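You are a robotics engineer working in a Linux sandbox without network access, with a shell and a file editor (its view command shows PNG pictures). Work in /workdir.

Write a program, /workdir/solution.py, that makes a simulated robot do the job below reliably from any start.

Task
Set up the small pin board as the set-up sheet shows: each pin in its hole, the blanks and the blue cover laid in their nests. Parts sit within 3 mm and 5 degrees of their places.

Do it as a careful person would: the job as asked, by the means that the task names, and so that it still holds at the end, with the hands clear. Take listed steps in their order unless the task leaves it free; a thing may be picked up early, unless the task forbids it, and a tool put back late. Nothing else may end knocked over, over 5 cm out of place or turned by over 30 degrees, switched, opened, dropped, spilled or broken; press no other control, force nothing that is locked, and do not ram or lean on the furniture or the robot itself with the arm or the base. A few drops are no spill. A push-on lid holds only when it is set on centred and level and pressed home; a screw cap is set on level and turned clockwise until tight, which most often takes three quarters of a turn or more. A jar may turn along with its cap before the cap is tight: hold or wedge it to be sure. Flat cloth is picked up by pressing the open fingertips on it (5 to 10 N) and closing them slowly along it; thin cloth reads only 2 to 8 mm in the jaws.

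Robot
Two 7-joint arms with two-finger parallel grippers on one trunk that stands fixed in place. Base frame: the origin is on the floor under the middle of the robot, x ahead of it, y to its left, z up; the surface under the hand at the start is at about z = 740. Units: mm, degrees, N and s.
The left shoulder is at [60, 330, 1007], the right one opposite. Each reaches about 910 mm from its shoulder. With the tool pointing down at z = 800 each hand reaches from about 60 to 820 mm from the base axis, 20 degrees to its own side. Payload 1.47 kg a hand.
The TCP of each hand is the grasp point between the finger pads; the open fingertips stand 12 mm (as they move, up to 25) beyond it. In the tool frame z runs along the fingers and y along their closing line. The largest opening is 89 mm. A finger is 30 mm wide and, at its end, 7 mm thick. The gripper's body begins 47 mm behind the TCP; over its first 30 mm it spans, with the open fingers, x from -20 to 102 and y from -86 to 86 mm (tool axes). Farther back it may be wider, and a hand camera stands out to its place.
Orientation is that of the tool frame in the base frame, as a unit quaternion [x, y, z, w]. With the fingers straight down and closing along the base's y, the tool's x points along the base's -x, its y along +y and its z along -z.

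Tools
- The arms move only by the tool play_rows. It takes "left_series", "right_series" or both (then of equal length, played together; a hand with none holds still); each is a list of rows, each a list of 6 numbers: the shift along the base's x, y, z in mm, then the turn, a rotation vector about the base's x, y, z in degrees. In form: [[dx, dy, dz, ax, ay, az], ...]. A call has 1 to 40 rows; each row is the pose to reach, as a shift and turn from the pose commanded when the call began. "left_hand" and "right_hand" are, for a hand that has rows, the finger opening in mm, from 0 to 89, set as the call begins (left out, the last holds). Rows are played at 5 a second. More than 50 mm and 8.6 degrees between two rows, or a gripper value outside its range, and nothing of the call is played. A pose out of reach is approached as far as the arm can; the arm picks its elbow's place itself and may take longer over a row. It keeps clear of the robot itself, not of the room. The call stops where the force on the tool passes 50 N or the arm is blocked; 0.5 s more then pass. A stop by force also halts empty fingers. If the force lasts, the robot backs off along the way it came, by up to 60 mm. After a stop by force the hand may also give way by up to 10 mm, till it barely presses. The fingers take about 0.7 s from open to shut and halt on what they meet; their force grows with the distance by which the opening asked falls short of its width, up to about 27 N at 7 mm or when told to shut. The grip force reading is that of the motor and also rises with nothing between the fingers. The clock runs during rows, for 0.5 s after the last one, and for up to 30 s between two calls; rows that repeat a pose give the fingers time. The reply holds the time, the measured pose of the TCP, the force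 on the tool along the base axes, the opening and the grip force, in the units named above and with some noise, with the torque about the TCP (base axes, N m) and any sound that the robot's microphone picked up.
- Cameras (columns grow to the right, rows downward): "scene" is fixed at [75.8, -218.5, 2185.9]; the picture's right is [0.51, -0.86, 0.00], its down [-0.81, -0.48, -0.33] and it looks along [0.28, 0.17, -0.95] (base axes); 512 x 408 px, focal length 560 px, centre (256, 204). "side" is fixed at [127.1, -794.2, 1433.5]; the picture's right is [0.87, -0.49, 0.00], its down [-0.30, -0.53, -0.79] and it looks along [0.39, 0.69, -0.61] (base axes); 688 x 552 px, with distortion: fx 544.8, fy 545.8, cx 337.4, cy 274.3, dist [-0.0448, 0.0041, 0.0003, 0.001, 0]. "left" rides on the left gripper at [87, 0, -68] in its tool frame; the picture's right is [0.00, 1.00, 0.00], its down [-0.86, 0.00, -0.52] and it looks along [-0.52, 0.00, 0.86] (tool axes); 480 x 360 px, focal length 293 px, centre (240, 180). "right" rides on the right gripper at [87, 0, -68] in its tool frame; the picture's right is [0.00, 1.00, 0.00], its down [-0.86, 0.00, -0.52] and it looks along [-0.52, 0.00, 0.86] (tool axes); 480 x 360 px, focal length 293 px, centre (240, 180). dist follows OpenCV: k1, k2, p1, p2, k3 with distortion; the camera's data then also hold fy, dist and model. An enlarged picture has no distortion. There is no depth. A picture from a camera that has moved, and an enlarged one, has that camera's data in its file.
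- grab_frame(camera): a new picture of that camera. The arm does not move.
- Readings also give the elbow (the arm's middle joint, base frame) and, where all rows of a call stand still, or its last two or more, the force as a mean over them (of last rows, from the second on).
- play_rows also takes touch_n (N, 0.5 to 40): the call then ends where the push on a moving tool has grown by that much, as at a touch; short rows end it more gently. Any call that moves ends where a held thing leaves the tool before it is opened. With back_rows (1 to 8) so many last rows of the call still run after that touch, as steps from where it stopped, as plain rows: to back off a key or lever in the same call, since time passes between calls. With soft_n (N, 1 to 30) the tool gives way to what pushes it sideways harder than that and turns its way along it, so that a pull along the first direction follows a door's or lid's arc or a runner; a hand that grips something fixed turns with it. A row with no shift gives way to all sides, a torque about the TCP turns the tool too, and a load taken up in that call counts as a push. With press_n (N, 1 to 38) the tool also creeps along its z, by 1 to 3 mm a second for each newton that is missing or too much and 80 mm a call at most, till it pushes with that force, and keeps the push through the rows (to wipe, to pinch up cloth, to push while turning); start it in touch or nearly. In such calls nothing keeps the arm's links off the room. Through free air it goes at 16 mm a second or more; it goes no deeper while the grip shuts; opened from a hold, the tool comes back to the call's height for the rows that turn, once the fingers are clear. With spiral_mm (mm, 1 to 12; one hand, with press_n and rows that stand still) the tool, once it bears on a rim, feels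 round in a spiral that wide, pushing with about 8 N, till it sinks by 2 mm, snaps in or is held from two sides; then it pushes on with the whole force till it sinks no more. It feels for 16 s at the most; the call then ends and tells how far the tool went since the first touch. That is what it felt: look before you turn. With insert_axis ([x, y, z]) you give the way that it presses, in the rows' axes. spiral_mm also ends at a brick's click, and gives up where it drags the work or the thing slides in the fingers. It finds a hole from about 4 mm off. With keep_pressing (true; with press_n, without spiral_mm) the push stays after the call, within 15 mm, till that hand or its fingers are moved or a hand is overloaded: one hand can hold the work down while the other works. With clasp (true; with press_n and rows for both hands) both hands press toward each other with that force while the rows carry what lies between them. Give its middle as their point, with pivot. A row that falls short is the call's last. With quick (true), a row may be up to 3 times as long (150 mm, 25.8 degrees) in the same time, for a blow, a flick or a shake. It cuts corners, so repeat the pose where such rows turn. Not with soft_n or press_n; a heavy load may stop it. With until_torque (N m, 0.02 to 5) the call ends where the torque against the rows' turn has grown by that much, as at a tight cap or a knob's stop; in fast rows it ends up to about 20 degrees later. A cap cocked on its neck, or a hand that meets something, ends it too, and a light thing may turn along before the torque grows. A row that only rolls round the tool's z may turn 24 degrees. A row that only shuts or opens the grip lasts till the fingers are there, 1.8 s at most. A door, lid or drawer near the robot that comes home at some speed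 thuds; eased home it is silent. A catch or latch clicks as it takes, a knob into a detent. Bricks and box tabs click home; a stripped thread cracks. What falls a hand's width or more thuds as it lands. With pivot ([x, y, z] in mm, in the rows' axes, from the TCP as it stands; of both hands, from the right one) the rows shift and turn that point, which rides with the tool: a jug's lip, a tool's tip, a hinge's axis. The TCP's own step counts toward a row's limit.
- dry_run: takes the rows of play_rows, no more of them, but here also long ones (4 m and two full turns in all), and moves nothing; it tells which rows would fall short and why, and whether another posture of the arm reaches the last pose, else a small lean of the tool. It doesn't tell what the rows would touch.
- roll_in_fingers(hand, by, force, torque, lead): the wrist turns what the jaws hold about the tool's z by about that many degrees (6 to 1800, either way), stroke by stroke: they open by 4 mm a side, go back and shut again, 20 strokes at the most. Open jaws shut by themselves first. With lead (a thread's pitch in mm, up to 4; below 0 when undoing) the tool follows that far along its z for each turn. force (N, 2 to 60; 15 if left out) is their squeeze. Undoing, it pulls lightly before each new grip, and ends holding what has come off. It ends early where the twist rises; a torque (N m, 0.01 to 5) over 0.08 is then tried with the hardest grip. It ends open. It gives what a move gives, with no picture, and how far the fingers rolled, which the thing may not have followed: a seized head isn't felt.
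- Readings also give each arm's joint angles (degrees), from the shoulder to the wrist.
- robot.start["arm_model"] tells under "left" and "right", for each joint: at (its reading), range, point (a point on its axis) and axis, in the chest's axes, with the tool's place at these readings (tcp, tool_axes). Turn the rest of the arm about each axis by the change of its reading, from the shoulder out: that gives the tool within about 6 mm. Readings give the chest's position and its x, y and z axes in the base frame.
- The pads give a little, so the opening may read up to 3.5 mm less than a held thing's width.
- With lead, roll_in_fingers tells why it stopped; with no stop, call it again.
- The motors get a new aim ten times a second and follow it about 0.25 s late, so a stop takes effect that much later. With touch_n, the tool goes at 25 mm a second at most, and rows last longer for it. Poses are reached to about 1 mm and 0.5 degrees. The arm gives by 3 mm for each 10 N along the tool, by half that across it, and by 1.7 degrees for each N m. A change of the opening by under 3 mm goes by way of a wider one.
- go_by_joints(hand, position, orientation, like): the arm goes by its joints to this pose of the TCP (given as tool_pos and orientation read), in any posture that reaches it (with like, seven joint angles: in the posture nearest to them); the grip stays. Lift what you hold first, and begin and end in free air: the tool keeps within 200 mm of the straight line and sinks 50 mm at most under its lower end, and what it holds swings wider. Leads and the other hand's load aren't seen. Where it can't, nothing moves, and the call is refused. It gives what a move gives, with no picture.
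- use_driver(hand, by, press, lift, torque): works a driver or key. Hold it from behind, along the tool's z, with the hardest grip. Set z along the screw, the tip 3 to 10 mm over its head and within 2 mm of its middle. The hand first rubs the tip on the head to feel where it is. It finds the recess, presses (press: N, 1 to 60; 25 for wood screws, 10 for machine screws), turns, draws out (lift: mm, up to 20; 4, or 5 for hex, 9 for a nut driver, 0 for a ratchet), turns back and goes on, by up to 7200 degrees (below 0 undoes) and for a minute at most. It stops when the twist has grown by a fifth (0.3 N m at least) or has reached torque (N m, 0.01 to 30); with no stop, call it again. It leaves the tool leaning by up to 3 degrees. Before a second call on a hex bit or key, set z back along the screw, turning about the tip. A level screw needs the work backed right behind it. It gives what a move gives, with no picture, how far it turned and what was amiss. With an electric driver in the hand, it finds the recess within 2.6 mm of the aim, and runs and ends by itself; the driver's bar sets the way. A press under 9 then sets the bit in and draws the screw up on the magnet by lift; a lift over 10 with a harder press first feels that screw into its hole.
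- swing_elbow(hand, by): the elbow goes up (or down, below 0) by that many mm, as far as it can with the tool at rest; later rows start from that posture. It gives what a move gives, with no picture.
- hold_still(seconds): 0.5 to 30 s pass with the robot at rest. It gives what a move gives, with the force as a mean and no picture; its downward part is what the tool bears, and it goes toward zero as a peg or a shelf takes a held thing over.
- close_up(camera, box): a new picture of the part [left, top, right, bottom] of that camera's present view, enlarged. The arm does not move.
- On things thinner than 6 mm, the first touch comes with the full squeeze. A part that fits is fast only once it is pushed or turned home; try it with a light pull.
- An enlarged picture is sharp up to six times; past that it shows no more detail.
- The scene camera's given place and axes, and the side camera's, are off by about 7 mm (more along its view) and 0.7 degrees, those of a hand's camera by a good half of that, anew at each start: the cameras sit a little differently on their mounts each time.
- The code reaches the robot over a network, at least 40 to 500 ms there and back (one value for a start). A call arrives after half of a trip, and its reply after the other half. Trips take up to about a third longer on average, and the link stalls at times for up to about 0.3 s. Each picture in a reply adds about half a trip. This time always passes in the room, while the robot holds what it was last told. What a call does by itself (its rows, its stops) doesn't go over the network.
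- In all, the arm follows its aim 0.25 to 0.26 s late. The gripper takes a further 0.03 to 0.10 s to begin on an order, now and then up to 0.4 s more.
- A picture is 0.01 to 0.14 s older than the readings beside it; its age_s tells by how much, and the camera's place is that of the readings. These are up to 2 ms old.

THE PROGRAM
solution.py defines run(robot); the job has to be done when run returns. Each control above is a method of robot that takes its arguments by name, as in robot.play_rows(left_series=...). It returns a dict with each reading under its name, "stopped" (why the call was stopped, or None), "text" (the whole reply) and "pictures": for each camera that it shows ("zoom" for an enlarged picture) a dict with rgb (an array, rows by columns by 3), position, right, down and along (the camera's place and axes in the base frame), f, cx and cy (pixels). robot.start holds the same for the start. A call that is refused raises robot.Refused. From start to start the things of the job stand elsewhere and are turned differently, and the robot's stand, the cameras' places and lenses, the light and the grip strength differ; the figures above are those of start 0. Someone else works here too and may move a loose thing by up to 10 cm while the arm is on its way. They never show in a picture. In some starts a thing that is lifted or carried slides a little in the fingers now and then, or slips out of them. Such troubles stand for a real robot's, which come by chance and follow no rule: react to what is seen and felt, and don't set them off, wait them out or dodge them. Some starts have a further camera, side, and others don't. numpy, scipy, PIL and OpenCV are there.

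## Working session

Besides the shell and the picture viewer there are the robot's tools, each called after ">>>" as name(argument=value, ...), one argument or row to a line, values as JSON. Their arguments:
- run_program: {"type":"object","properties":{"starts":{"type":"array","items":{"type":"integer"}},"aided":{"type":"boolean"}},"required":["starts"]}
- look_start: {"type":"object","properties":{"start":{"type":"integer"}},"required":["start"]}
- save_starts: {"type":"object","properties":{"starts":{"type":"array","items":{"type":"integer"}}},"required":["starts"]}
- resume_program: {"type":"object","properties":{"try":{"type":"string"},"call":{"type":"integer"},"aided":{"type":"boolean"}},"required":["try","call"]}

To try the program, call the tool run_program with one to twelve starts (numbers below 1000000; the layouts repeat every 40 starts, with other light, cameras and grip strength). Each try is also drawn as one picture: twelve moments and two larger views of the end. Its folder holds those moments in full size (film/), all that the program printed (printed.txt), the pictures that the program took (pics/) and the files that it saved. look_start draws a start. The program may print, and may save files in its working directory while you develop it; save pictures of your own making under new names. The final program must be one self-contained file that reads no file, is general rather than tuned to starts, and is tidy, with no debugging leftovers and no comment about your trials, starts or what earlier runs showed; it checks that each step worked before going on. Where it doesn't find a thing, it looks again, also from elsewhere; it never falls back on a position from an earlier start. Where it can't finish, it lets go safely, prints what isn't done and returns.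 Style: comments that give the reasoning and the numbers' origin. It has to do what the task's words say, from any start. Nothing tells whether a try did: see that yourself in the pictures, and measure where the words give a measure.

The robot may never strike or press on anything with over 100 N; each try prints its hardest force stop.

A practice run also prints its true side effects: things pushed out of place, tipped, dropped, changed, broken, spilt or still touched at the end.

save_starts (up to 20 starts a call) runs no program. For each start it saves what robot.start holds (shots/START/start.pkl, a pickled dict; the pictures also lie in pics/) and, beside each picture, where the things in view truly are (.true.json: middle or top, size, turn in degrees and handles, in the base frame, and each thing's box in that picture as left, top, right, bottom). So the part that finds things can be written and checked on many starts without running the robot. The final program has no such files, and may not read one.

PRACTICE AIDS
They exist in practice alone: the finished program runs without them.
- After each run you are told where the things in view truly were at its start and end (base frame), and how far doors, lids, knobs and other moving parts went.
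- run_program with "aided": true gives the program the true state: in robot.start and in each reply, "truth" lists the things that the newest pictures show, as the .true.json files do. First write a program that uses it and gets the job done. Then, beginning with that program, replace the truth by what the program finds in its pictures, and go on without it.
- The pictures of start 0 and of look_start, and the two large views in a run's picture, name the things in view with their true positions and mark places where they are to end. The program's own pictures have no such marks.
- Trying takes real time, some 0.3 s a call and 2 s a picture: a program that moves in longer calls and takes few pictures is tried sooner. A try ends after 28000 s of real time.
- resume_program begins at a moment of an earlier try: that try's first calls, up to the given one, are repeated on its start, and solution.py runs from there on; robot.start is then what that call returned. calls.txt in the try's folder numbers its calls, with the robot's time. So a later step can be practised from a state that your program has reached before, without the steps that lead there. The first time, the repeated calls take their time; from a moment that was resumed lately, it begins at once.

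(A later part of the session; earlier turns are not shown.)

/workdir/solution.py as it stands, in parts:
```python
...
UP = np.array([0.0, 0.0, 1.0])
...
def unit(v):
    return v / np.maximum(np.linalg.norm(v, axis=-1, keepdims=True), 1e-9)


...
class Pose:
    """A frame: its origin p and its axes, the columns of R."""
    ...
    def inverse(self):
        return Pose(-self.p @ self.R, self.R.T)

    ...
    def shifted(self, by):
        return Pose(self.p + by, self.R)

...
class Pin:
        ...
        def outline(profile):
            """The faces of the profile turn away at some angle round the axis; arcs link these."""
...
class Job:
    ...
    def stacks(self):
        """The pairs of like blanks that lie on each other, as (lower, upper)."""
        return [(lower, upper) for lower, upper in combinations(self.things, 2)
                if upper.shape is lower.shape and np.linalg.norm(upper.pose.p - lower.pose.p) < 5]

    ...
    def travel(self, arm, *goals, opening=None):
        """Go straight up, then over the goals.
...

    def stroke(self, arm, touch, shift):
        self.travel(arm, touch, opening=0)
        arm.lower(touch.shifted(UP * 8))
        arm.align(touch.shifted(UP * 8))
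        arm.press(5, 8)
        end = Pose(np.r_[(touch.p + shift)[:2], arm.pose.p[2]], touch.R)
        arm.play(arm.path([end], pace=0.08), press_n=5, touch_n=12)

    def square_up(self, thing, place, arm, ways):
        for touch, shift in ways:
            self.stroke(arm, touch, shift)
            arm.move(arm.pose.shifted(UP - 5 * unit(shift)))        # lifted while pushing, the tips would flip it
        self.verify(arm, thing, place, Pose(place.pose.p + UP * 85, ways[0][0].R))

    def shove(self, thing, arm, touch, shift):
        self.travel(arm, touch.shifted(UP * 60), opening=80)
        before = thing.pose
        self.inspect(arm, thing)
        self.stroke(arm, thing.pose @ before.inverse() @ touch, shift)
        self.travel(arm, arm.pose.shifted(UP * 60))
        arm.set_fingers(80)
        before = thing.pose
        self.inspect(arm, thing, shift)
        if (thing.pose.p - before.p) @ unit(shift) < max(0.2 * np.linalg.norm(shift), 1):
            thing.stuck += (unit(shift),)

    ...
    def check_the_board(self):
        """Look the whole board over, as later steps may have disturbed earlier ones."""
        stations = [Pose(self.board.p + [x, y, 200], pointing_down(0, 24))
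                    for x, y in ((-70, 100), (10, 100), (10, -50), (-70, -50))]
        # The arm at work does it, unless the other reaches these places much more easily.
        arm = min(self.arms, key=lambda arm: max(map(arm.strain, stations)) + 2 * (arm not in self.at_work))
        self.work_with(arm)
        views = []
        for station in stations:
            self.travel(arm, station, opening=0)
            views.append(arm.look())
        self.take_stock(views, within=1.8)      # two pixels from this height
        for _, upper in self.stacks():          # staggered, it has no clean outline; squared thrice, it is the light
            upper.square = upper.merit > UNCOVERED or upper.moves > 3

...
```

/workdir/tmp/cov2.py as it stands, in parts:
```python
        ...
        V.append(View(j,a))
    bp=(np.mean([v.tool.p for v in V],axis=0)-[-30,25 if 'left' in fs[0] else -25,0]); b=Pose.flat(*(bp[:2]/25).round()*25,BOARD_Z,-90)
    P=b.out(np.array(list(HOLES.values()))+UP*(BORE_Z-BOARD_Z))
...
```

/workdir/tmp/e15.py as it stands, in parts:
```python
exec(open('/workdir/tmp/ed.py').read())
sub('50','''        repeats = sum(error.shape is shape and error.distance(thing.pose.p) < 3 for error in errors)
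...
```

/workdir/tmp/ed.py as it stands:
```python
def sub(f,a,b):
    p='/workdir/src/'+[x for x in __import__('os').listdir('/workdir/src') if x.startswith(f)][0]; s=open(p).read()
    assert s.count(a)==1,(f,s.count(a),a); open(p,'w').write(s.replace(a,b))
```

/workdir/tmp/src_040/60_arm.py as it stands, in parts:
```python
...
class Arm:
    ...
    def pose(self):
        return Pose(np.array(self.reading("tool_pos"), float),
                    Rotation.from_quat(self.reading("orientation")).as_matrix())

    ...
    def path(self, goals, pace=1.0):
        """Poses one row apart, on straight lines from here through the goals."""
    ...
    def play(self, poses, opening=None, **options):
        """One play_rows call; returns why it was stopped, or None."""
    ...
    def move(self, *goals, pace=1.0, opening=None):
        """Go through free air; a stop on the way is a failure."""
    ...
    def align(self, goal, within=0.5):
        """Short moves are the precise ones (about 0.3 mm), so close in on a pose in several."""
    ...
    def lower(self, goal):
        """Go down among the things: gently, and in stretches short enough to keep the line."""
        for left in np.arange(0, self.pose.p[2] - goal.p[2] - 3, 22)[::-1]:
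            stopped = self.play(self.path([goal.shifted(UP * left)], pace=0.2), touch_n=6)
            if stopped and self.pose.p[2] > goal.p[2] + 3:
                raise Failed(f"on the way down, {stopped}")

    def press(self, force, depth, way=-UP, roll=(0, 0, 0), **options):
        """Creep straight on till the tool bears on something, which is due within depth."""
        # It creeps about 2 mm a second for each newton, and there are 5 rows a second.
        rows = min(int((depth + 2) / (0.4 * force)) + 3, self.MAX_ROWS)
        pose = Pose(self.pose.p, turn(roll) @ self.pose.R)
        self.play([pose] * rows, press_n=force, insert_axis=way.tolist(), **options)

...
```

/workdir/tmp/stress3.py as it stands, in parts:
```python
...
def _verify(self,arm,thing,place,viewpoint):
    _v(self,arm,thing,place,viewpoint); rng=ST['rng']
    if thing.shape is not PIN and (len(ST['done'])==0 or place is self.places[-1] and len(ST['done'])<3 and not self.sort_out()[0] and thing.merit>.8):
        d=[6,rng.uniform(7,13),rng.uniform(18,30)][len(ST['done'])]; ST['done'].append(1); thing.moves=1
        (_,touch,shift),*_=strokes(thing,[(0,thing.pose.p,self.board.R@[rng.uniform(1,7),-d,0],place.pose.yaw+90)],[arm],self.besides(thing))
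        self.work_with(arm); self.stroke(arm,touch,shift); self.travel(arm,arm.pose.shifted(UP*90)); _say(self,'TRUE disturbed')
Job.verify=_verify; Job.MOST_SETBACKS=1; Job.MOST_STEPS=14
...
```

```bash
cd /workdir && for s in 302 308 312 322 325; do echo "=== $s"; grep -E -A1 "SQUARE|TRUE sq|'touch_n': 12|'press_n': 5\}" runs/041_start$s/log.txt | grep -v -E "^--|hand': |STOCK" | sed -E 's/J \[.*el [0-9]+//; s/op [-0-9.]+ //' | cut -c1-150 | head -42; done; sed -n '/def play/,/def grip/p' src/60_arm.py
```

```text
=== 302
303    . r 8 {'press_n': 5} [ 588.4 -141.4  785.9] F [-1.3  0.5  4.8]  
305    . r 3 {'press_n': 5, 'touch_n': 12} [ 584.2 -144.7  786.1] F [1.6 0.6 5.3]  
306    . r 5 {} [ 581.3 -146.2  841.5] F [ 0.8  0.3 -0.6]  
358 SQUARE notched blank [ 589.1 -142.2  764. ] tilt 0 yaw -91 m 0.53 right [array([21., -0.,  0.]), array([ 0., 21., -0.])]
398    . r 8 {'press_n': 5} [ 538.  -142.   784.2] F [-0.9  1.2  4.3]  
400    . r 7 {'press_n': 5, 'touch_n': 12} [ 557.9 -142.5  784.1] F [-3.2  0.2  5.8]  
401    . r 2 {} [ 554.8 -143.4  784.3] F [1.4 0.9 1.8]  
418    . r 8 {'press_n': 5} [ 589.3 -220.9  784.2] F [-3.6  0.   5.2]  
420    . r 7 {'press_n': 5, 'touch_n': 12} [ 588.7 -201.   784.5] F [ 0.2 -3.2  5.7]  
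421    . r 2 {} [ 588.1 -201.9  784.3] F [-0.2  1.3  3. ]  
429 TRUE squared [(array([-0., -4., -1.]), -91.0), (array([ 1., -5., -3.]), -90.0)]
429 SQUARE notched blank [ 585.3 -141.3  764. ] tilt 0 yaw -91 m 0.77 right [array([21., -0.,  0.]), array([ 0., 21., -0.])]
439    . r 8 {'press_n': 5} [ 538.4 -142.1  784.5] F [-2.2 -1.2  4.9]  
441    . r 7 {'press_n': 5, 'touch_n': 12} [ 555.1 -142.7  784.5] F [0.2 0.5 0.5]  stopped in row 7 (right hand): the force on the tool changed by as 
442    . r 2 {} [ 550.6 -141.9  785.3] F [ 0.3 -0.4 -1. ]  
458    . r 8 {'press_n': 5} [ 589.1 -221.3  784.3] F [-2.2 -0.8  5.9]  
460    . r 7 {'press_n': 5, 'touch_n': 12} [ 589.3 -201.9  784.2] F [-0.5 -2.7  6.4]  
461    . r 2 {} [ 588.9 -202.6  784.3] F [0.8 2.5 3. ]  
469 TRUE squared [(array([-0.,  0., -1.]), -90.0), (array([ 1., -2., -3.]), -90.0)]
=== 308
367    . r 8 {'press_n': 5} [489.2 -58.  786.3] F [-0.8  0.4  5.8]  
368    . r 4 {'press_n': 5, 'touch_n': 12} [483.2 -64.5 786.1] F [1.9 2.2 4.6]  
370    . r 5 {} [482.3 -66.4 840.9] F [0.1 0.4 0. ]  
445 SQUARE strip blank [488.4 -58.6 764. ] tilt 0 yaw -90 m 0.63 right [array([21., -0.,  0.]), array([ 0., 21., -0.])]
479    . r 8 {'press_n': 5} [438.1 -58.4 784.6] F [-1.6 -1.9  3.7]  
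481    . r 7 {'press_n': 5, 'touch_n': 12} [458.4 -58.2 784.3] F [-3.  -0.3  6. ]  
482    . r 2 {} [455.8 -58.4 784.3] F [1.2 0.3 1.8]  
497    . r 8 {'press_n': 5} [ 489.3 -145.   784.4] F [-2.1 -1.1  4.8]  
499    . r 7 {'press_n': 5, 'touch_n': 12} [ 488.8 -135.4  784.5] F [-0.4  0.2  0.8]  stopped in row 5 (right hand): the force on the tool changed by 
500    . r 2 {} [ 489.7 -140.8  785.4] F [-0.3 -0.3  0. ]  
508 TRUE squared [(array([ 1., -1., -1.]), 90.0), (array([ 7., -2., -3.]), 90.0)]
=== 312
425    . r 8 {'press_n': 5} [ 488.7 -192.   786.2] F [-0.1 -1.1  4.3]  
427    . r 3 {'press_n': 5, 'touch_n': 12} [ 483.  -196.4  786.3] F [1.7 0.  5.1]  
428    . r 5 {} [ 479.8 -197.2  841.6] F [-0.2  0.1  0.9]  
476 SQUARE notched blank [ 487.9 -191.9  764. ] tilt 0 yaw -90 m 0.58 right [array([21., -0.,  0.]), array([ 0., 21., -0.])]
516    . r 8 {'press_n': 5} [ 438.2 -192.1  784.3] F [-1.9 -1.2  4.5]  
518    . r 7 {'press_n': 5, 'touch_n': 12} [ 459.  -191.7  784.2] F [-2.   0.4  5.6]  
519    . r 2 {} [ 455.  -192.7  784.3] F [ 1.8 -0.9  2. ]  
532    . r 8 {'press_n': 5} [ 489.2 -271.1  784.2] F [-2.2  0.5  5.3]  
534    . r 7 {'press_n': 5, 'touch_n': 12} [ 489.  -254.4  784.4] F [-1.1  1.7  1.9]  stopped in row 7 (right hand): the force on the tool changed by 
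535    . r 2 {} [ 489.5 -261.1  785.2] F [0.1 0.  0.1]  
543 TRUE squared [(array([-0., -4., -1.]), -90.0), (array([ 4., -4., -3.]), -90.0)]
543 SQUARE notched blank [ 485.3 -193.1  764. ] tilt 0 yaw -91 m 0.86 right [array([21., -0.,  0.]), array([ 0., 21., -0.])]
553    . r 8 {'press_n': 5} [ 438.1 -192.2  784.3] F [-2.1 -0.7  4.8]  
555    . r 7 {'press_n': 5, 'touch_n': 12} [ 455.7 -192.7  784.3] F [-0.3 -0.2  0.8]  stopped in row 7 (right hand): the force on the tool changed by 
556    . r 2 {} [ 451.1 -191.4  785.3] F [ 0.7 -0.5  0.3]  
569    . r 8 {'press_n': 5} [ 489.  -270.8  784.2] F [-2.1  0.   5.2]  
571    . r 7 {'press_n': 5, 'touch_n': 12} [ 489.8 -250.5  784.4] F [ 0.1 -1.8  4.6]  
572    . r 2 {} [ 488.8 -253.5  784.3] F [1.7 1.2 3.7]  
592    . r 8 {'press_n': 5} [ 489.8 -190.8  788.1] F [-1.4 -0.8  4.6]  
593    . r 5 {'press_n': 5, 'touch_n': 12} [ 479.1 -195.8  788. ] F [1.1 0.5 4.3]  
595    . r 5 {} [ 477.2 -195.2  841.5] F [ 0.7 -0.5  0.5]  
596 TRUE squared [(array([  5., -12.,  -1.]), -91.0), (array([-0., -1., -3.]), -91.0)]
605 SQUARE notched blank [ 477.5 -197.4  763.3] tilt 1 yaw -91 m 0.55 right [array([21., -0.,  0.]), array([ 0., 21., -0.])]
645    . r 8 {'press_n': 5} [ 438.7 -192.   784.4] F [-1.8 -0.4  5.8]  
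647    . r 7 {'press_n': 5, 'touch_n': 12} [ 457.9 -192.5  784.2] F [-4.2  0.   6.6]  
648    . r 2 {} [ 454.8 -192.2  784.5] F [ 1.9 -0.9  2.1]  
660    . r 8 {'press_n': 5} [ 488.5 -271.3  784.3] F [-1.2  1.2  6.1]  
661    . r 7 {'press_n': 5, 'touch_n': 12} [ 488.7 -268.4  784.4] F [-0.7 -0.6  1.3]  stopped in row 3 (right hand): the force on the tool changed by 
662    . r 2 {} [ 488.7 -273.2  785.9] F [ 1.1 -0.5  0. ]  
670 TRUE squared [(array([ 5., -1., -1.]), -89.0), (array([-0., -1., -3.]), -91.0)]
670 SQUARE notched blank [ 488.4 -196.7  764. ] tilt 0 yaw -90 m 0.89 right [array([21., -0.,  0.]), array([ 0., 21., -0.])]
679    . r 8 {'press_n': 5} [ 438.3 -191.8  784.3] F [-1.6 -1.7  6.1]  
681    . r 7 {'press_n': 5, 'touch_n': 12} [ 458.6 -191.6  784.4] F [-1.6  1.3  3. ]  
682    . r 2 {} [ 454.6 -192.5  784.2] F [ 1.9 -0.5  1.4]  
697    . r 8 {'press_n': 5} [ 489.3 -270.8  784.3] F [-2.  -0.8  4.6]  
698    . r 7 {'press_n': 5, 'touch_n': 12} [ 489.4 -264.9  784.4] F [0.3 1.3 1.2]  stopped in row 4 (right hand): the force on the tool changed by as 
699    . r 2 {} [ 489.9 -270.3  785.3] F [0.3 0.8 0.4]  
707 TRUE squared [(array([ 5.,  0., -1.]), -89.0), (array([-0.,  0., -3.]), -91.0)]
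707 SQUARE notched blank [ 489.1 -197.1  764. ] tilt 0 yaw -90 m 0.89 right [array([21., -0.,  0.]), array([ 0., 21., -0.])]
718    . r 8 {'press_n': 5} [ 437.9 -192.   784.3] F [-1.2 -1.2  5.1]  
720    . r 7 {'press_n': 5, 'touch_n': 12} [ 458.5 -192.1  784.3] F [-4.2 -0.4  6.6]  
722    . r 2 {} [ 454.8 -191.7  784.3] F [ 1.9 -0.4  2.2]  
=== 322
368    . r 8 {'press_n': 5} [ 589.1 -242.1  786.2] F [-1.9  0.6  5.6]  
369    . r 3 {'press_n': 5, 'touch_n': 12} [ 584.6 -244.2  786.1] F [1.3 1.  5.6]  
371    . r 5 {} [ 582.2 -244.9  841.2] F [ 0.1 -0.7  0.1]  
430 SQUARE notched blank [ 589.1 -242.9  764. ] tilt 0 yaw -90 m 0.64 right [array([21.,  0.,  0.]), array([-0., 21., -0.])]
472    . r 8 {'press_n': 5} [ 538.  -242.3  784.3] F [-1.4 -0.2  4.9]  
474    . r 7 {'press_n': 5, 'touch_n': 12} [ 559.  -241.1  784.5] F [-3.6  0.   7.6]  
476    . r 2 {} [ 554.3 -241.5  784.3] F [1.8 0.7 3. ]  
491    . r 8 {'press_n': 5} [ 589.4 -320.8  784.4] F [-2.2 -0.9  4.7]  
493    . r 7 {'press_n': 5, 'touch_n': 12} [ 589.3 -301.   784.6] F [-0.1 -2.3  5.2]  
495    . r 2 {} [ 589.5 -303.4  784.3] F [-0.9  0.7  3.6]  
503 TRUE squared [(array([ 2., -2., -1.]), -91.0), (array([ 2., -3., -3.]), -91.0)]
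503 SQUARE notched blank [ 586.6 -242.9  764. ] tilt 0 yaw -91 m 0.91 right [array([21.,  0.,  0.]), array([-0., 21., -0.])]
523    . r 8 {'press_n': 5} [ 539.  -241.2  784.2] F [-1.5 -0.7  4.8]  
524    . r 7 {'press_n': 5, 'touch_n': 12} [ 541.  -241.5  784.5] F [0.2 0.2 0.7]  stopped in row 3 (right hand): the force on the tool changed by as 
526    . r 2 {} [ 535.5 -242.6  784.5] F [-0.1 -0.4  0.4]  
544    . r 8 {'press_n': 5} [ 589.  -321.1  784.3] F [-2.4  0.2  4.4]  
546    . r 7 {'press_n': 5, 'touch_n': 12} [ 589.3 -300.1  784.3] F [ 0.1 -2.2  5.4]  
547    . r 2 {} [ 589.5 -302.6  784.3] F [-0.3  2.5  3.9]  
556 TRUE squared [(array([-0., -2., -1.]), -91.0), (array([ 1., -3., -3.]), -91.0)]
556 SQUARE notched blank [ 586.5 -242.3  764. ] tilt 0 yaw -91 m 0.91 right [array([21.,  0.,  0.]), array([-0., 21., -0.])]
577    . r 8 {'press_n': 5} [ 539.1 -242.6  784.3] F [-3.5  0.8  6.6]  
579    . r 7 {'press_n': 5, 'touch_n': 12} [ 558.6 -241.9  784.4] F [-1.7 -0.3  3.6]  
580    . r 2 {} [ 554.9 -242.7  784.3] F [1.6 0.5 2.2]  
595    . r 8 {'press_n': 5} [ 589.6 -321.   784.3] F [-2.8  0.4  5.1]  
597    . r 7 {'press_n': 5, 'touch_n': 12} [ 590.4 -311.1  784.4] F [ 0.   0.2 -0.3]  stopped in row 6 (right hand): the force on the tool changed by 
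598    . r 2 {} [ 591.4 -317.7  785.4] F [-0.1  0.5 -0.1]  
624    . r 8 {'press_n': 5} [ 589.2 -242.3  788. ] F [-1.7  0.3  5.8]  
626    . r 5 {'press_n': 5, 'touch_n': 12} [ 577.2 -247.1  787.9] F [ 1.  -0.6  5.5]  
628    . r 5 {} [ 574.  -247.   841.4] F [-0.2  0.5 -0.4]  
629 TRUE squared [(array([  5., -13.,  -1.]), -91.0), (array([ 1., -1., -3.]), -91.0)]
640 SQUARE notched blank [ 576.3 -246.8  763.5] tilt 0 yaw -91 m 0.51 right [array([21.,  0.,  0.]), array([-0., 21., -0.])]
683    . r 8 {'press_n': 5} [ 538.9 -241.8  784.2] F [-1.   1.2  4.5]  
685    . r 7 {'press_n': 5, 'touch_n': 12} [ 557.8 -242.9  784.4] F [-2.2 -0.4  4.6]  
686    . r 2 {} [ 554.9 -243.   784.3] F [ 1.4 -1.1  3.1]  
704    . r 8 {'press_n': 5} [ 588.9 -321.4  784.3] F [-2.5 -0.5  4.4]  
706    . r 7 {'press_n': 5, 'touch_n': 12} [ 589.3 -301.6  784.2] F [ 0.  -3.8  6.6]  
707    . r 2 {} [ 589.4 -301.8  784.2] F [-0.7  0.3  5.1]  
736    . r 8 {'press_n': 5} [ 588.8 -243.6  788. ] F [-0.9 -1.   4.8]  
738    . r 7 {'press_n': 5, 'touch_n': 12} [ 570.3 -246.3  787.9] F [1.6 0.7 4.3]  
740    . r 5 {} [ 567.  -246.3  841.8] F [-0.2  0.3 -0.6]  
742 TRUE squared [(array([  5., -22.,  -1.]), -90.0), (array([ 1., -1., -3.]), -91.0)]
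752 SQUARE notched blank [ 566.5 -246.9  763. ] tilt 1 yaw -90 m 0.61 right [array([28.8,  0. ,  0. ]), array([-0., 21., -0.])]
=== 325
305    . r 8 {'press_n': 5} [540.   42.3 786.1] F [-0.4 -0.4  4.6]  
306    . r 3 {'press_n': 5, 'touch_n': 12} [534.3  39.7 786.3] F [2.1 0.5 5.6]  
307    . r 5 {} [531.7  39.2 841.6] F [0.2 0.3 0. ]  
360 SQUARE strip blank [538.5  41.5 764. ] tilt 0 yaw -90 m 0.63 right [array([21., -0.,  0.]), array([ 0., 21., -0.])]
392    . r 8 {'press_n': 5} [487.9  41.8 784.2] F [-2.6 -2.   5.3]  
394    . r 7 {'press_n': 5, 'touch_n': 12} [495.1  42.9 784.4] F [-0.1  0.8  0.8]  stopped in row 4 (right hand): the force on the tool changed by as 
395    . r 2 {} [489.3  43.1 785.2] F [ 0.2 -0.2  0. ]  
410    . r 8 {'press_n': 5} [539.2 -44.8 784.2] F [-2.1 -0.3  3.5]  
412    . r 7 {'press_n': 5, 'touch_n': 12} [539.5 -25.4 784.6] F [ 0.5 -4.   5.8]  
412    . r 2 {} [538.9 -27.  784.4] F [-0.2  1.5  2.5]  
429 TRUE squared [(array([-0., -0., -1.]), -90.0), (array([ 1., -6., -3.]), -91.0)]
429 SQUARE strip blank [538.8  42.2 764. ] tilt 0 yaw -90 m 0.66 right [array([21., -0.,  0.]), array([ 0., 21., -0.])]
456    . r 8 {'press_n': 5} [488.4  41.1 784.3] F [-0.9 -0.4  5.2]  
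458    . r 7 {'press_n': 5, 'touch_n': 12} [507.7  42.4 784.3] F [-3.6 -1.1  5.8]  
459    . r 2 {} [505.5  41.5 784.3] F [ 1.1 -0.2  2.4]  
472    . r 8 {'press_n': 5} [539.1 -45.3 784.4] F [-2.6 -0.4  5. ]  
474    . r 7 {'press_n': 5, 'touch_n': 12} [540.  -24.3 784.2] F [-0.2 -4.1  5.1]  
475    . r 2 {} [538.2 -26.5 784.4] F [1.3 1.2 2.7]  
494    . r 8 {'press_n': 5} [539.3  41.7 788.1] F [-1.  -0.2  4.6]  
495    . r 4 {'press_n': 5, 'touch_n': 12} [530.9  40.6 788.1] F [1.8 0.5 4.9]  
497    . r 5 {} [527.9  39.5 841.7] F [ 0.8 -0.1  0.4]  
498 TRUE squared [(array([  3., -12.,  -1.]), -90.0), (array([-0., -1., -3.]), -91.0)]
505 SQUARE strip blank [538.8  42.  764. ] tilt 0 yaw -91 m 0.57 right [array([21., -0.,  0.]), array([ 0., 21., -0.])]
538    . r 8 {'press_n': 5} [488.7  41.8 784.4] F [-2.6 -3.5  6.2]  
540    . r 7 {'press_n': 5, 'touch_n': 12} [508.5  41.9 784. ] F [-4.6 -0.6  6. ]  
541    . r 2 {} [506.4  41.3 784.5] F [ 1.6 -0.3  3.4]  
556    . r 8 {'press_n': 5} [539.1 -45.3 784.5] F [-2.9 -1.6  4.3]  
558    . r 7 {'press_n': 5, 'touch_n': 12} [539.1 -24.4 784.3] F [-0.2 -1.8  4.5]  
559    . r 2 {} [538.6 -29.4 784.5] F [0.  0.7 1.5]  
582    . r 8 {'press_n': 5} [539.4  42.7 788.1] F [-0.4 -1.2  5.5]  
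584    . r 10 {'press_n': 5, 'touch_n': 12} [512.5  35.7 788. ] F [2.7 0.  3.6]  
586    . r 5 {} [512.   35.4 842. ] F [-0.9  0.5 -0.8]  
587 TRUE squared [(array([  8., -29.,  -1.]), -90.0), (array([-0., -0., -3.]), -90.0)]
594 SQUARE strip blank [509.5  34.2 763.9] tilt 4 yaw 90 m 0.68 right [array([35.6, -0. ,  0. ]), array([ 0., 21., -0.])]
610    . r 8 {'press_n': 5} [473.7  42.  784.4] F [-1.7 -2.2  5.9]  
613    . r 12 {'press_n': 5, 'touch_n': 12} [508.7  41.2 784.3] F [-2.6 -0.7  6. ]  
614    . r 2 {} [506.9  40.5 784.2] F [1.9 0.5 3.9]  
626    . r 8 {'press_n': 5} [539.3 -45.  784.3] F [-0.5 -1.4  3.8]  
628    . r 7 {'press_n': 5, 'touch_n': 12} [539.6 -25.1 784.2] F [-0.8 -3.   5.4]  
629    . r 2 {} [537.8 -27.5 784.5] F [0.8 0.5 2.3]  
636 TRUE squared [(array([ 1., -0., -1.]), -91.0), (array([-0., -0., -3.]), -90.0)]
    def play(self, poses, opening=None, **options):
        """One play_rows call; returns why it was stopped, or None."""
        if opening is not None:
            options[f"{self.name}_hand"] = float(opening)
        reply = self.robot.play_rows(**self.series(poses), **options)
        self.readings.update(reply)
        if self.load and not self.holds(self.load.shape):
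            lost, self.load = self.load, None
            raise Failed(f"the {lost.shape.name} slipped out of the fingers")
        return reply["stopped"]

    def move(self, *goals, pace=1.0, opening=None):
        """Go through free air; a stop on the way is a failure."""
        poses = self.path(goals, pace) + [goals[-1]]
        for first in range(0, len(poses), self.MAX_ROWS):
            # A further call begins where the last should have ended, so no step gets too long.
            stopped = self.play(poses[max(first - 1, 0):first + self.MAX_ROWS], None if first else opening)
            if stopped:
                raise Failed(stopped)
        if np.linalg.norm(self.pose.p - goals[-1].p) > 20:
            raise Failed(f"the {self.name} arm fell short")

    def align(self, goal, within=0.5):
        """Short moves are the precise ones (about 0.3 mm), so close in on a pose in several."""
        for _ in range(8):
            miss = self.pose.p - goal.p
            if max(np.linalg.norm(miss * [1, 1, 0.4]), np.linalg.norm(turn_of(self.pose.R @ goal.R.T))) < within:
                break
            if np.linalg.norm(self.reading("wrist_force")) > 8:
                raise Failed(f"the {self.name} hand touches something")
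            # Part of a small miss is scatter that the next move draws anew; to undo it all would overshoot.
            self.move(goal.shifted(0.3 * np.clip(miss, -1, 1)), pace=0.5)

    def lower(self, goal):
        """Go down among the things: gently, and in stretches short enough to keep the line."""
        for left in np.arange(0, self.pose.p[2] - goal.p[2] - 3, 22)[::-1]:
            stopped = self.play(self.path([goal.shifted(UP * left)], pace=0.2), touch_n=6)
            if stopped and self.pose.p[2] > goal.p[2] + 3:
                raise Failed(f"on the way down, {stopped}")

    def press(self, force, depth, way=-UP, roll=(0, 0, 0), **options):
        """Creep straight on till the tool bears on something, which is due within depth."""
        # It creeps about 2 mm a second for each newton, and there are 5 rows a second.
        rows = min(int((depth + 2) / (0.4 * force)) + 3, self.MAX_ROWS)
        pose = Pose(self.pose.p, turn(roll) @ self.pose.R)
        self.play([pose] * rows, press_n=force, insert_axis=way.tolist(), **options)

    def bear_evenly(self, depth):
        """Set both fingertips on a surface. A degree of roll lifts one by half a blank's thickness,
        and only the torque tells that: 8 N on one finger give about 0.3 N m."""
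        self.press(8, depth)
        about = unit(np.cross(UP, self.pose.R[:, 1]))
        for _ in range(5):
            torque = about @ self.reading("ft_torque")
            if abs(torque) < 0.09:
                break
            self.press(8, 2, roll=4 * torque * about)

    def set_fingers(self, opening):
        self.load = None
        self.play([self.pose] * 3, opening)

    def grip(self, thing, pose_in_hand):
```

```bash
cd /workdir && cat > tmp/e.py <<'EOF'
exec(open('/workdir/tmp/ed.py').read())
sub('80','''    def stroke(self, arm, touch, shift):
        self.travel(arm, touch, opening=0)
        arm.lower(touch.shifted(UP * 8))
        arm.align(touch.shifted(UP * 8))
        arm.press(5, 8)
        end = Pose(np.r_[(touch.p + shift)[:2], arm.pose.p[2]], touch.R)
        arm.play(arm.path([end], pace=0.08), press_n=5, touch_n=12)

    def square_up(self, thing, place, arm, ways):
        for touch, shift in ways:
            self.stroke(arm, touch, shift)
            arm.move(arm.pose.shifted(UP - 5 * unit(shift)))        # lifted while pushing, the tips would flip it
''','''    def stroke(self, arm, touch, shift, **pressing):
        """Feel for a surface with the shut fingertips and draw them along it, pressing on it or just clear of it."""
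        self.travel(arm, touch, opening=0)
        arm.lower(touch.shifted(UP * 8))
        arm.align(touch.shifted(UP * 8))
        arm.press(5, 8)
        if not pressing:        # the arm has given 1.5 mm; 0.6 mm more keep the tips from catching in holes
            arm.move(arm.pose.shifted(UP * 2.1))
        end = Pose(np.r_[(touch.p + shift)[:2], arm.pose.p[2]], touch.R)
        arm.play(arm.path([end], pace=0.08), touch_n=12, **pressing)

    def square_up(self, thing, place, arm, ways):
        for touch, shift in ways:
            self.stroke(arm, touch, shift)
            # Lifted while pushing, the tips would flip the part; drawn back fast, they would let it spring after them.
            arm.move(arm.pose.shifted(UP - 5 * unit(shift)), pace=0.03)
''')
sub('80','''        self.stroke(arm, thing.pose @ before.inverse() @ touch, shift)
''','''        self.stroke(arm, thing.pose @ before.inverse() @ touch, shift, press_n=5)
''')
sub('80','''        for _, upper in self.stacks():          # staggered, it has no clean outline; squared thrice, it is the light
            upper.square''','''        # A staggered stack has no clean outline. If three pushes home don't mend that, the light is to blame.
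        for _, upper in self.stacks():
            upper.square''')
EOF
python3 tmp/e.py; sed -i 's/self.stroke(arm,touch,shift)/self.stroke(arm,touch,shift,press_n=5)/' tmp/stress3.py; sed -n '/def path/,/def can_follow/p' src/60_arm.py; grep -n "UNCOVERED" src/50*.py; ./build.sh tmp/dev.py tmp/stress3.py; python3 -c "import ast;ast.parse(open('solution.py').read())"; sed -i "s/25 if 'left' in fs\[0\] else -25/25/" tmp/cov2.py; cat tmp/cov2.py
```

```text
    def path(self, goals, pace=1.0):
        """Poses one row apart, on straight lines from here through the goals."""
        poses = []
        for a, b in zip([self.pose, *goals], goals):
            (lean_a, *yaw_a), (lean_b, *yaw_b) = self.wrist_angles(a), self.wrist_angles(b)

            def between(t):
                return Pose(a.p + t * (b.p - a.p), turn(lean_a + t * (lean_b - lean_a))
                            @ pointing_down((1 - t) * sum(yaw_a) + t * sum(yaw_b)))

            rate = max(np.linalg.norm(turn_of(between(t + 0.1).R @ between(t).R.T)) / 0.1
                       for t in (0.0, 0.45, 0.9))
            rows = max(np.linalg.norm(b.p - a.p) / self.ROW_MM, rate / self.ROW_DEGREES) / pace
            poses += [between(t) for t in np.linspace(0, 1, int(rows) + 2)[1:]]
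        return poses

    def series(self, poses):
        # Rows count from the measured pose, so each call also takes out the last one's error.
        now = self.pose
        return {f"{self.name}_series":
                [np.r_[pose.p - now.p, turn_of(pose.R @ now.R.T)].tolist() for pose in poses]}

    def can_follow(self, goals):
10:UNCOVERED = 0.7         # a part with another lying on it gives less
284:    if other.merit > UNCOVERED:
# cov2.py run : clean runs - the cover's offset, from the last four pictures, each placed by the board's holes alone (PnP)
exec(open('/workdir/tmp/off.py').read())
import json
ims=[]
for d in sorted(glob.glob(f'/workdir/runs/{sys.argv[1]}_start*')):
    if 'The board is set up' not in open(d+'/printed.txt').read(): continue
    fs=sorted(glob.glob(d+'/pics/*.png'),key=lambda f:int(os.path.basename(f).split('_')[0]))[-4:]
    V=[]
    for f in fs:
        j=json.load(open(f[:-4]+'.json')); j['rgb']=cv2.imread(f)[:,:,::-1].copy()
        cam=Pose(np.array(j['position']),turn(turn_of(np.column_stack([j['right'],j['down'],j['along']]))))
        a=FakeArm(); a.mount=Pose(np.array([86.5,0,-67.4]),turn(turn_of(np.array([[0,1,0],[-.857,0,-.515],[-.515,0,.857]]).T))); a.pose=cam@a.mount.inverse(); a.opening=0; a.cast=np.ones(3)
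        V.append(View(j,a))
    bp=(np.mean([v.tool.p for v in V],axis=0)-[-30,25,0]); b=Pose.flat(*(bp[:2]/25).round()*25,BOARD_Z,-90)
    P=b.out(np.array(list(HOLES.values()))+UP*(BORE_Z-BOARD_Z))
    for v in V:
        px=hole_spots(v)
        for lim in (12,6,2):
            g=np.linalg.norm(v.on_level(px,BORE_Z)[:,None]-P,axis=2); k=g.min(1)<lim; t0=v.tool
            def f(x):
                v.tool=t0@Pose(x[:3],turn(x[3:]/10)); return (v.project(P[g.argmin(1)[k]])-px[k]).ravel()
            r=least_squares(f,np.zeros(6),loss='soft_l1',f_scale=.4); f(r.x)
        v.arm.cast=colour_cast([v],b)
    due=Pose.flat(b.p[0]-64,b.p[1]+97,778,-90)
    t=locate(V,COVER,due); print(d.split('start')[1],b.p[:2],(t.pose.p-due.p).round(1),round(t.pose.yaw+90,1),round(t.merit,2))
    ims.append(label(draw(best_view(V,due.p),COVER,due,half=75,size=260),d.split('start')[1]))
tile(ims,4)
```

>>> run_program(
  starts=[302,308,312,322,325],
  aided=true,
)

```text
start 302: the program ran to its end; ended at 646 s after 320 calls; force stops 0; side effects: none; picture: runs/042_start302/film.png
truly, at the start (base frame, mm): nest pin middle [313.0, 249.0, 771.0], turned 167.0 degrees; nest pin middle [349.0, -3.0, 771.0], turned 94.0 degrees; nest pin middle [531.0, 355.0, 771.0], turned 77.0 degrees; nest pin middle [367.0, -110.0, 771.0], turned -28.0 degrees; nest pin middle [410.0, 150.0, 771.0], turned 60.0 degrees; nest pin middle [350.0, 30.0, 771.0], turned -75.0 degrees; nest pin middle [629.0, 423.0, 771.0], turned -152.0 degrees; nest pin middle [598.0, 173.0, 771.0], turned 29.0 degrees; nest pin middle [349.0, 72.0, 771.0], turned 77.0 degrees; nest pin middle [413.0, 425.0, 771.0], turned -152.0 degrees; nest pin middle [382.0, -42.0, 771.0], turned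 -137.0 degrees; strip blank middle [377.0, -333.0, 761.0], turned -96.0 degrees; strip blank middle [536.0, -350.0, 761.0], turned -96.0 degrees; notched blank middle [457.0, -342.0, 761.0], turned -96.0 degrees; notched blank middle [616.0, -359.0, 761.0], turned -96.0 degrees; pierced blank middle [646.0, 289.0, 761.0], turned -91.0 degrees
truly, at the end (base frame, mm): nest pin middle [313.0, 249.0, 771.0], turned 167.0 degrees; nest pin middle [622.0, -178.0, 778.0], turned 101.0 degrees; nest pin middle [531.0, 355.0, 771.0], turned 77.0 degrees; nest pin middle [589.0, -82.0, 778.0], turned -34.0 degrees; nest pin middle [410.0, 150.0, 771.0], turned 60.0 degrees; nest pin middle [350.0, 30.0, 771.0], turned -75.0 degrees; nest pin middle [629.0, 423.0, 771.0], turned -152.0 degrees; nest pin middle [598.0, 173.0, 771.0], turned 29.0 degrees; nest pin middle [349.0, 72.0, 771.0], turned 77.0 degrees; nest pin middle [413.0, 425.0, 771.0], turned -152.0 degrees; nest pin middle [621.0, -114.0, 778.0], turned -144.0 degrees; strip blank middle [377.0, -333.0, 761.0], turned -96.0 degrees; strip blank middle [536.0, -350.0, 761.0], turned -96.0 degrees; notched blank middle [590.0, -142.0, 763.0], turned -90.0 degrees; notched blank middle [590.0, -142.0, 761.0], turned -90.0 degrees; pierced blank middle [646.0, 289.0, 761.0], turned -91.0 degrees
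The board is set up.

start 308: the program ran to its end; ended at 643 s after 306 calls; force stops 0; side effects: none; picture: runs/042_start308/film.png
truly, at the start (base frame, mm): nest pin middle [253.0, 296.0, 771.0], turned -113.0 degrees; nest pin middle [327.0, 306.0, 771.0], turned 163.0 degrees; nest pin middle [451.0, 83.0, 771.0], turned -165.0 degrees; nest pin middle [273.0, 47.0, 771.0], turned 15.0 degrees; nest pin middle [457.0, 164.0, 771.0], turned 57.0 degrees; nest pin middle [593.0, 158.0, 771.0], turned -118.0 degrees; nest pin middle [266.0, -64.0, 771.0], turned 119.0 degrees; nest pin middle [282.0, -128.0, 771.0], turned 150.0 degrees; nest pin middle [406.0, 132.0, 771.0], turned 70.0 degrees; nest pin middle [580.0, 70.0, 771.0], turned -63.0 degrees; nest pin middle [591.0, 2.0, 771.0], turned -30.0 degrees; strip blank middle [252.0, -463.0, 761.0], turned -99.0 degrees; strip blank middle [410.0, -487.0, 761.0], turned -99.0 degrees; notched blank middle [331.0, -475.0, 761.0], turned -99.0 degrees; notched blank middle [489.0, -499.0, 761.0], turned -99.0 degrees; pierced blank middle [530.0, 170.0, 761.0], turned -90.0 degrees
truly, at the end (base frame, mm): nest pin middle [253.0, 296.0, 771.0], turned -113.0 degrees; nest pin middle [521.0, -22.0, 778.0], turned 157.0 degrees; nest pin middle [451.0, 83.0, 771.0], turned -165.0 degrees; nest pin middle [273.0, 47.0, 771.0], turned 15.0 degrees; nest pin middle [457.0, 164.0, 771.0], turned 57.0 degrees; nest pin middle [489.0, 10.0, 778.0], turned -123.0 degrees; nest pin middle [266.0, -64.0, 771.0], turned 119.0 degrees; nest pin middle [282.0, -128.0, 771.0], turned 150.0 degrees; nest pin middle [406.0, 132.0, 771.0], turned 70.0 degrees; nest pin middle [521.0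, -86.0, 778.0], turned -67.0 degrees; nest pin middle [591.0, 2.0, 771.0], turned -30.0 degrees; strip blank middle [489.0, -58.0, 763.0], turned 90.0 degrees; strip blank middle [488.0, -58.0, 761.0], turned 89.0 degrees; notched blank middle [331.0, -475.0, 761.0], turned -99.0 degrees; notched blank middle [489.0, -499.0, 761.0], turned -99.0 degrees; pierced blank middle [530.0, 170.0, 761.0], turned -90.0 degrees
The board is set up.

start 312: the program ran to its end; ended at 516 s after 247 calls; force stops 0; side effects: none; picture: runs/042_start312/film.png
truly, at the start (base frame, mm): nest pin middle [343.0, 393.0, 771.0], turned -78.0 degrees; nest pin middle [236.0, 102.0, 771.0], turned -7.0 degrees; nest pin middle [270.0, 36.0, 771.0], turned 172.0 degrees; nest pin middle [229.0, -29.0, 771.0], turned 9.0 degrees; nest pin middle [245.0, 363.0, 771.0], turned -64.0 degrees; nest pin middle [430.0, 437.0, 771.0], turned 3.0 degrees; nest pin middle [238.0, -82.0, 771.0], turned 177.0 degrees; nest pin middle [321.0, 350.0, 771.0], turned -117.0 degrees; nest pin middle [587.0, 0.0, 771.0], turned -110.0 degrees; nest pin middle [594.0, 93.0, 771.0], turned -141.0 degrees; nest pin middle [428.0, 159.0, 771.0], turned -43.0 degrees; strip blank middle [268.0, -415.0, 761.0], turned -97.0 degrees; strip blank middle [426.0, -435.0, 761.0], turned -97.0 degrees; notched blank middle [347.0, -425.0, 761.0], turned -97.0 degrees; notched blank middle [506.0, -444.0, 761.0], turned -97.0 degrees; pierced blank middle [573.0, 206.0, 761.0], turned -100.0 degrees
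truly, at the end (base frame, mm): nest pin middle [343.0, 393.0, 771.0], turned -78.0 degrees; nest pin middle [236.0, 102.0, 771.0], turned -7.0 degrees; nest pin middle [521.0, -228.0, 778.0], turned 166.0 degrees; nest pin middle [521.0, -164.0, 778.0], turned 15.0 degrees; nest pin middle [245.0, 363.0, 771.0], turned -64.0 degrees; nest pin middle [430.0, 437.0, 771.0], turned 3.0 degrees; nest pin middle [489.0, -132.0, 778.0], turned 177.0 degrees; nest pin middle [321.0, 350.0, 771.0], turned -117.0 degrees; nest pin middle [587.0, 0.0, 771.0], turned -110.0 degrees; nest pin middle [594.0, 93.0, 771.0], turned -141.0 degrees; nest pin middle [428.0, 159.0, 771.0], turned -43.0 degrees; strip blank middle [268.0, -415.0, 761.0], turned -97.0 degrees; strip blank middle [426.0, -435.0, 761.0], turned -97.0 degrees; notched blank middle [489.0, -193.0, 763.0], turned -90.0 degrees; notched blank middle [488.0, -196.0, 761.0], turned -90.0 degrees; pierced blank middle [573.0, 206.0, 761.0], turned -100.0 degrees
The board is set up.

start 322: the program ran to its end; ended at 845 s after 394 calls; force stops 0; side effects: none; picture: runs/042_start322/film.png
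truly, at the start (base frame, mm): nest pin middle [368.0, 32.0, 771.0], turned -168.0 degrees; nest pin middle [404.0, 58.0, 771.0], turned -94.0 degrees; nest pin middle [521.0, 258.0, 771.0], turned -84.0 degrees; nest pin middle [696.0, -29.0, 771.0], turned 111.0 degrees; nest pin middle [389.0, -97.0, 771.0], turned 80.0 degrees; nest pin middle [334.0, -16.0, 771.0], turned 148.0 degrees; nest pin middle [619.0, 292.0, 771.0], turned 82.0 degrees; nest pin middle [385.0, -159.0, 771.0], turned 50.0 degrees; nest pin middle [344.0, -63.0, 771.0], turned 5.0 degrees; nest pin middle [425.0, 308.0, 771.0], turned 175.0 degrees; nest pin middle [387.0, 326.0, 771.0], turned -5.0 degrees; strip blank middle [357.0, -472.0, 761.0], turned -76.0 degrees; strip blank middle [512.0, -435.0, 761.0], turned -76.0 degrees; notched blank middle [435.0, -454.0, 761.0], turned -76.0 degrees; notched blank middle [590.0, -416.0, 761.0], turned -76.0 degrees; pierced blank middle [639.0, 154.0, 761.0], turned -91.0 degrees
truly, at the end (base frame, mm): nest pin middle [368.0, 32.0, 771.0], turned -168.0 degrees; nest pin middle [404.0, 58.0, 771.0], turned -94.0 degrees; nest pin middle [521.0, 258.0, 771.0], turned -84.0 degrees; nest pin middle [696.0, -29.0, 771.0], turned 111.0 degrees; nest pin middle [621.0, -278.0, 778.0], turned 74.0 degrees; nest pin middle [334.0, -16.0, 771.0], turned 148.0 degrees; nest pin middle [619.0, 292.0, 771.0], turned 82.0 degrees; nest pin middle [589.0, -181.0, 778.0], turned 44.0 degrees; nest pin middle [621.0, -214.0, 778.0], turned 11.0 degrees; nest pin middle [425.0, 308.0, 771.0], turned 175.0 degrees; nest pin middle [387.0, 326.0, 771.0], turned -5.0 degrees; strip blank middle [357.0, -472.0, 761.0], turned -76.0 degrees;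 strip blank middle [512.0, -435.0, 761.0], turned -76.0 degrees; notched blank middle [589.0, -242.0, 763.0], turned -91.0 degrees; notched blank middle [589.0, -242.0, 761.0], turned -90.0 degrees; pierced blank middle [639.0, 154.0, 761.0], turned -91.0 degrees
The board is set up.

start 325: the program ran to its end; ended at 613 s after 339 calls; force stops 0; side effects: none; picture: runs/042_start325/film.png
truly, at the start (base frame, mm): nest pin middle [283.0, 414.0, 771.0], turned -167.0 degrees; nest pin middle [475.0, 179.0, 771.0], turned -26.0 degrees; nest pin middle [292.0, -43.0, 771.0], turned -21.0 degrees; nest pin middle [280.0, 136.0, 771.0], turned 18.0 degrees; nest pin middle [447.0, 409.0, 771.0], turned 169.0 degrees; nest pin middle [639.0, 119.0, 771.0], turned -123.0 degrees; nest pin middle [324.0, 142.0, 771.0], turned -93.0 degrees; nest pin middle [338.0, -14.0, 771.0], turned -48.0 degrees; nest pin middle [636.0, 160.0, 771.0], turned 4.0 degrees; nest pin middle [549.0, 156.0, 771.0], turned -42.0 degrees; nest pin middle [652.0, 287.0, 771.0], turned -7.0 degrees; strip blank middle [337.0, -402.0, 761.0], turned -98.0 degrees; strip blank middle [496.0, -425.0, 761.0], turned -98.0 degrees; notched blank middle [417.0, -413.0, 761.0], turned -98.0 degrees; notched blank middle [575.0, -436.0, 761.0], turned -98.0 degrees; pierced blank middle [566.0, 251.0, 761.0], turned -89.0 degrees
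truly, at the end (base frame, mm): nest pin middle [571.0, 14.0, 778.0], turned -130.0 degrees; nest pin middle [475.0, 179.0, 771.0], turned -26.0 degrees; nest pin middle [292.0, -43.0, 771.0], turned -21.0 degrees; nest pin middle [280.0, 136.0, 771.0], turned 18.0 degrees; nest pin middle [571.0, 78.0, 778.0], turned 174.0 degrees; nest pin middle [639.0, 119.0, 771.0], turned -123.0 degrees; nest pin middle [324.0, 142.0, 771.0], turned -93.0 degrees; nest pin middle [338.0, -14.0, 771.0], turned -48.0 degrees; nest pin middle [636.0, 160.0, 771.0], turned 4.0 degrees; nest pin middle [549.0, 156.0, 771.0], turned -42.0 degrees; nest pin middle [539.0, 110.0, 778.0], turned -12.0 degrees; strip blank middle [539.0, 42.0, 763.0], turned -90.0 degrees; strip blank middle [539.0, 42.0, 761.0], turned -90.0 degrees; notched blank middle [417.0, -413.0, 761.0], turned -98.0 degrees; notched blank middle [575.0, -436.0, 761.0], turned -98.0 degrees; pierced blank middle [566.0, 251.0, 761.0], turned -89.0 degrees
The board is set up.
```

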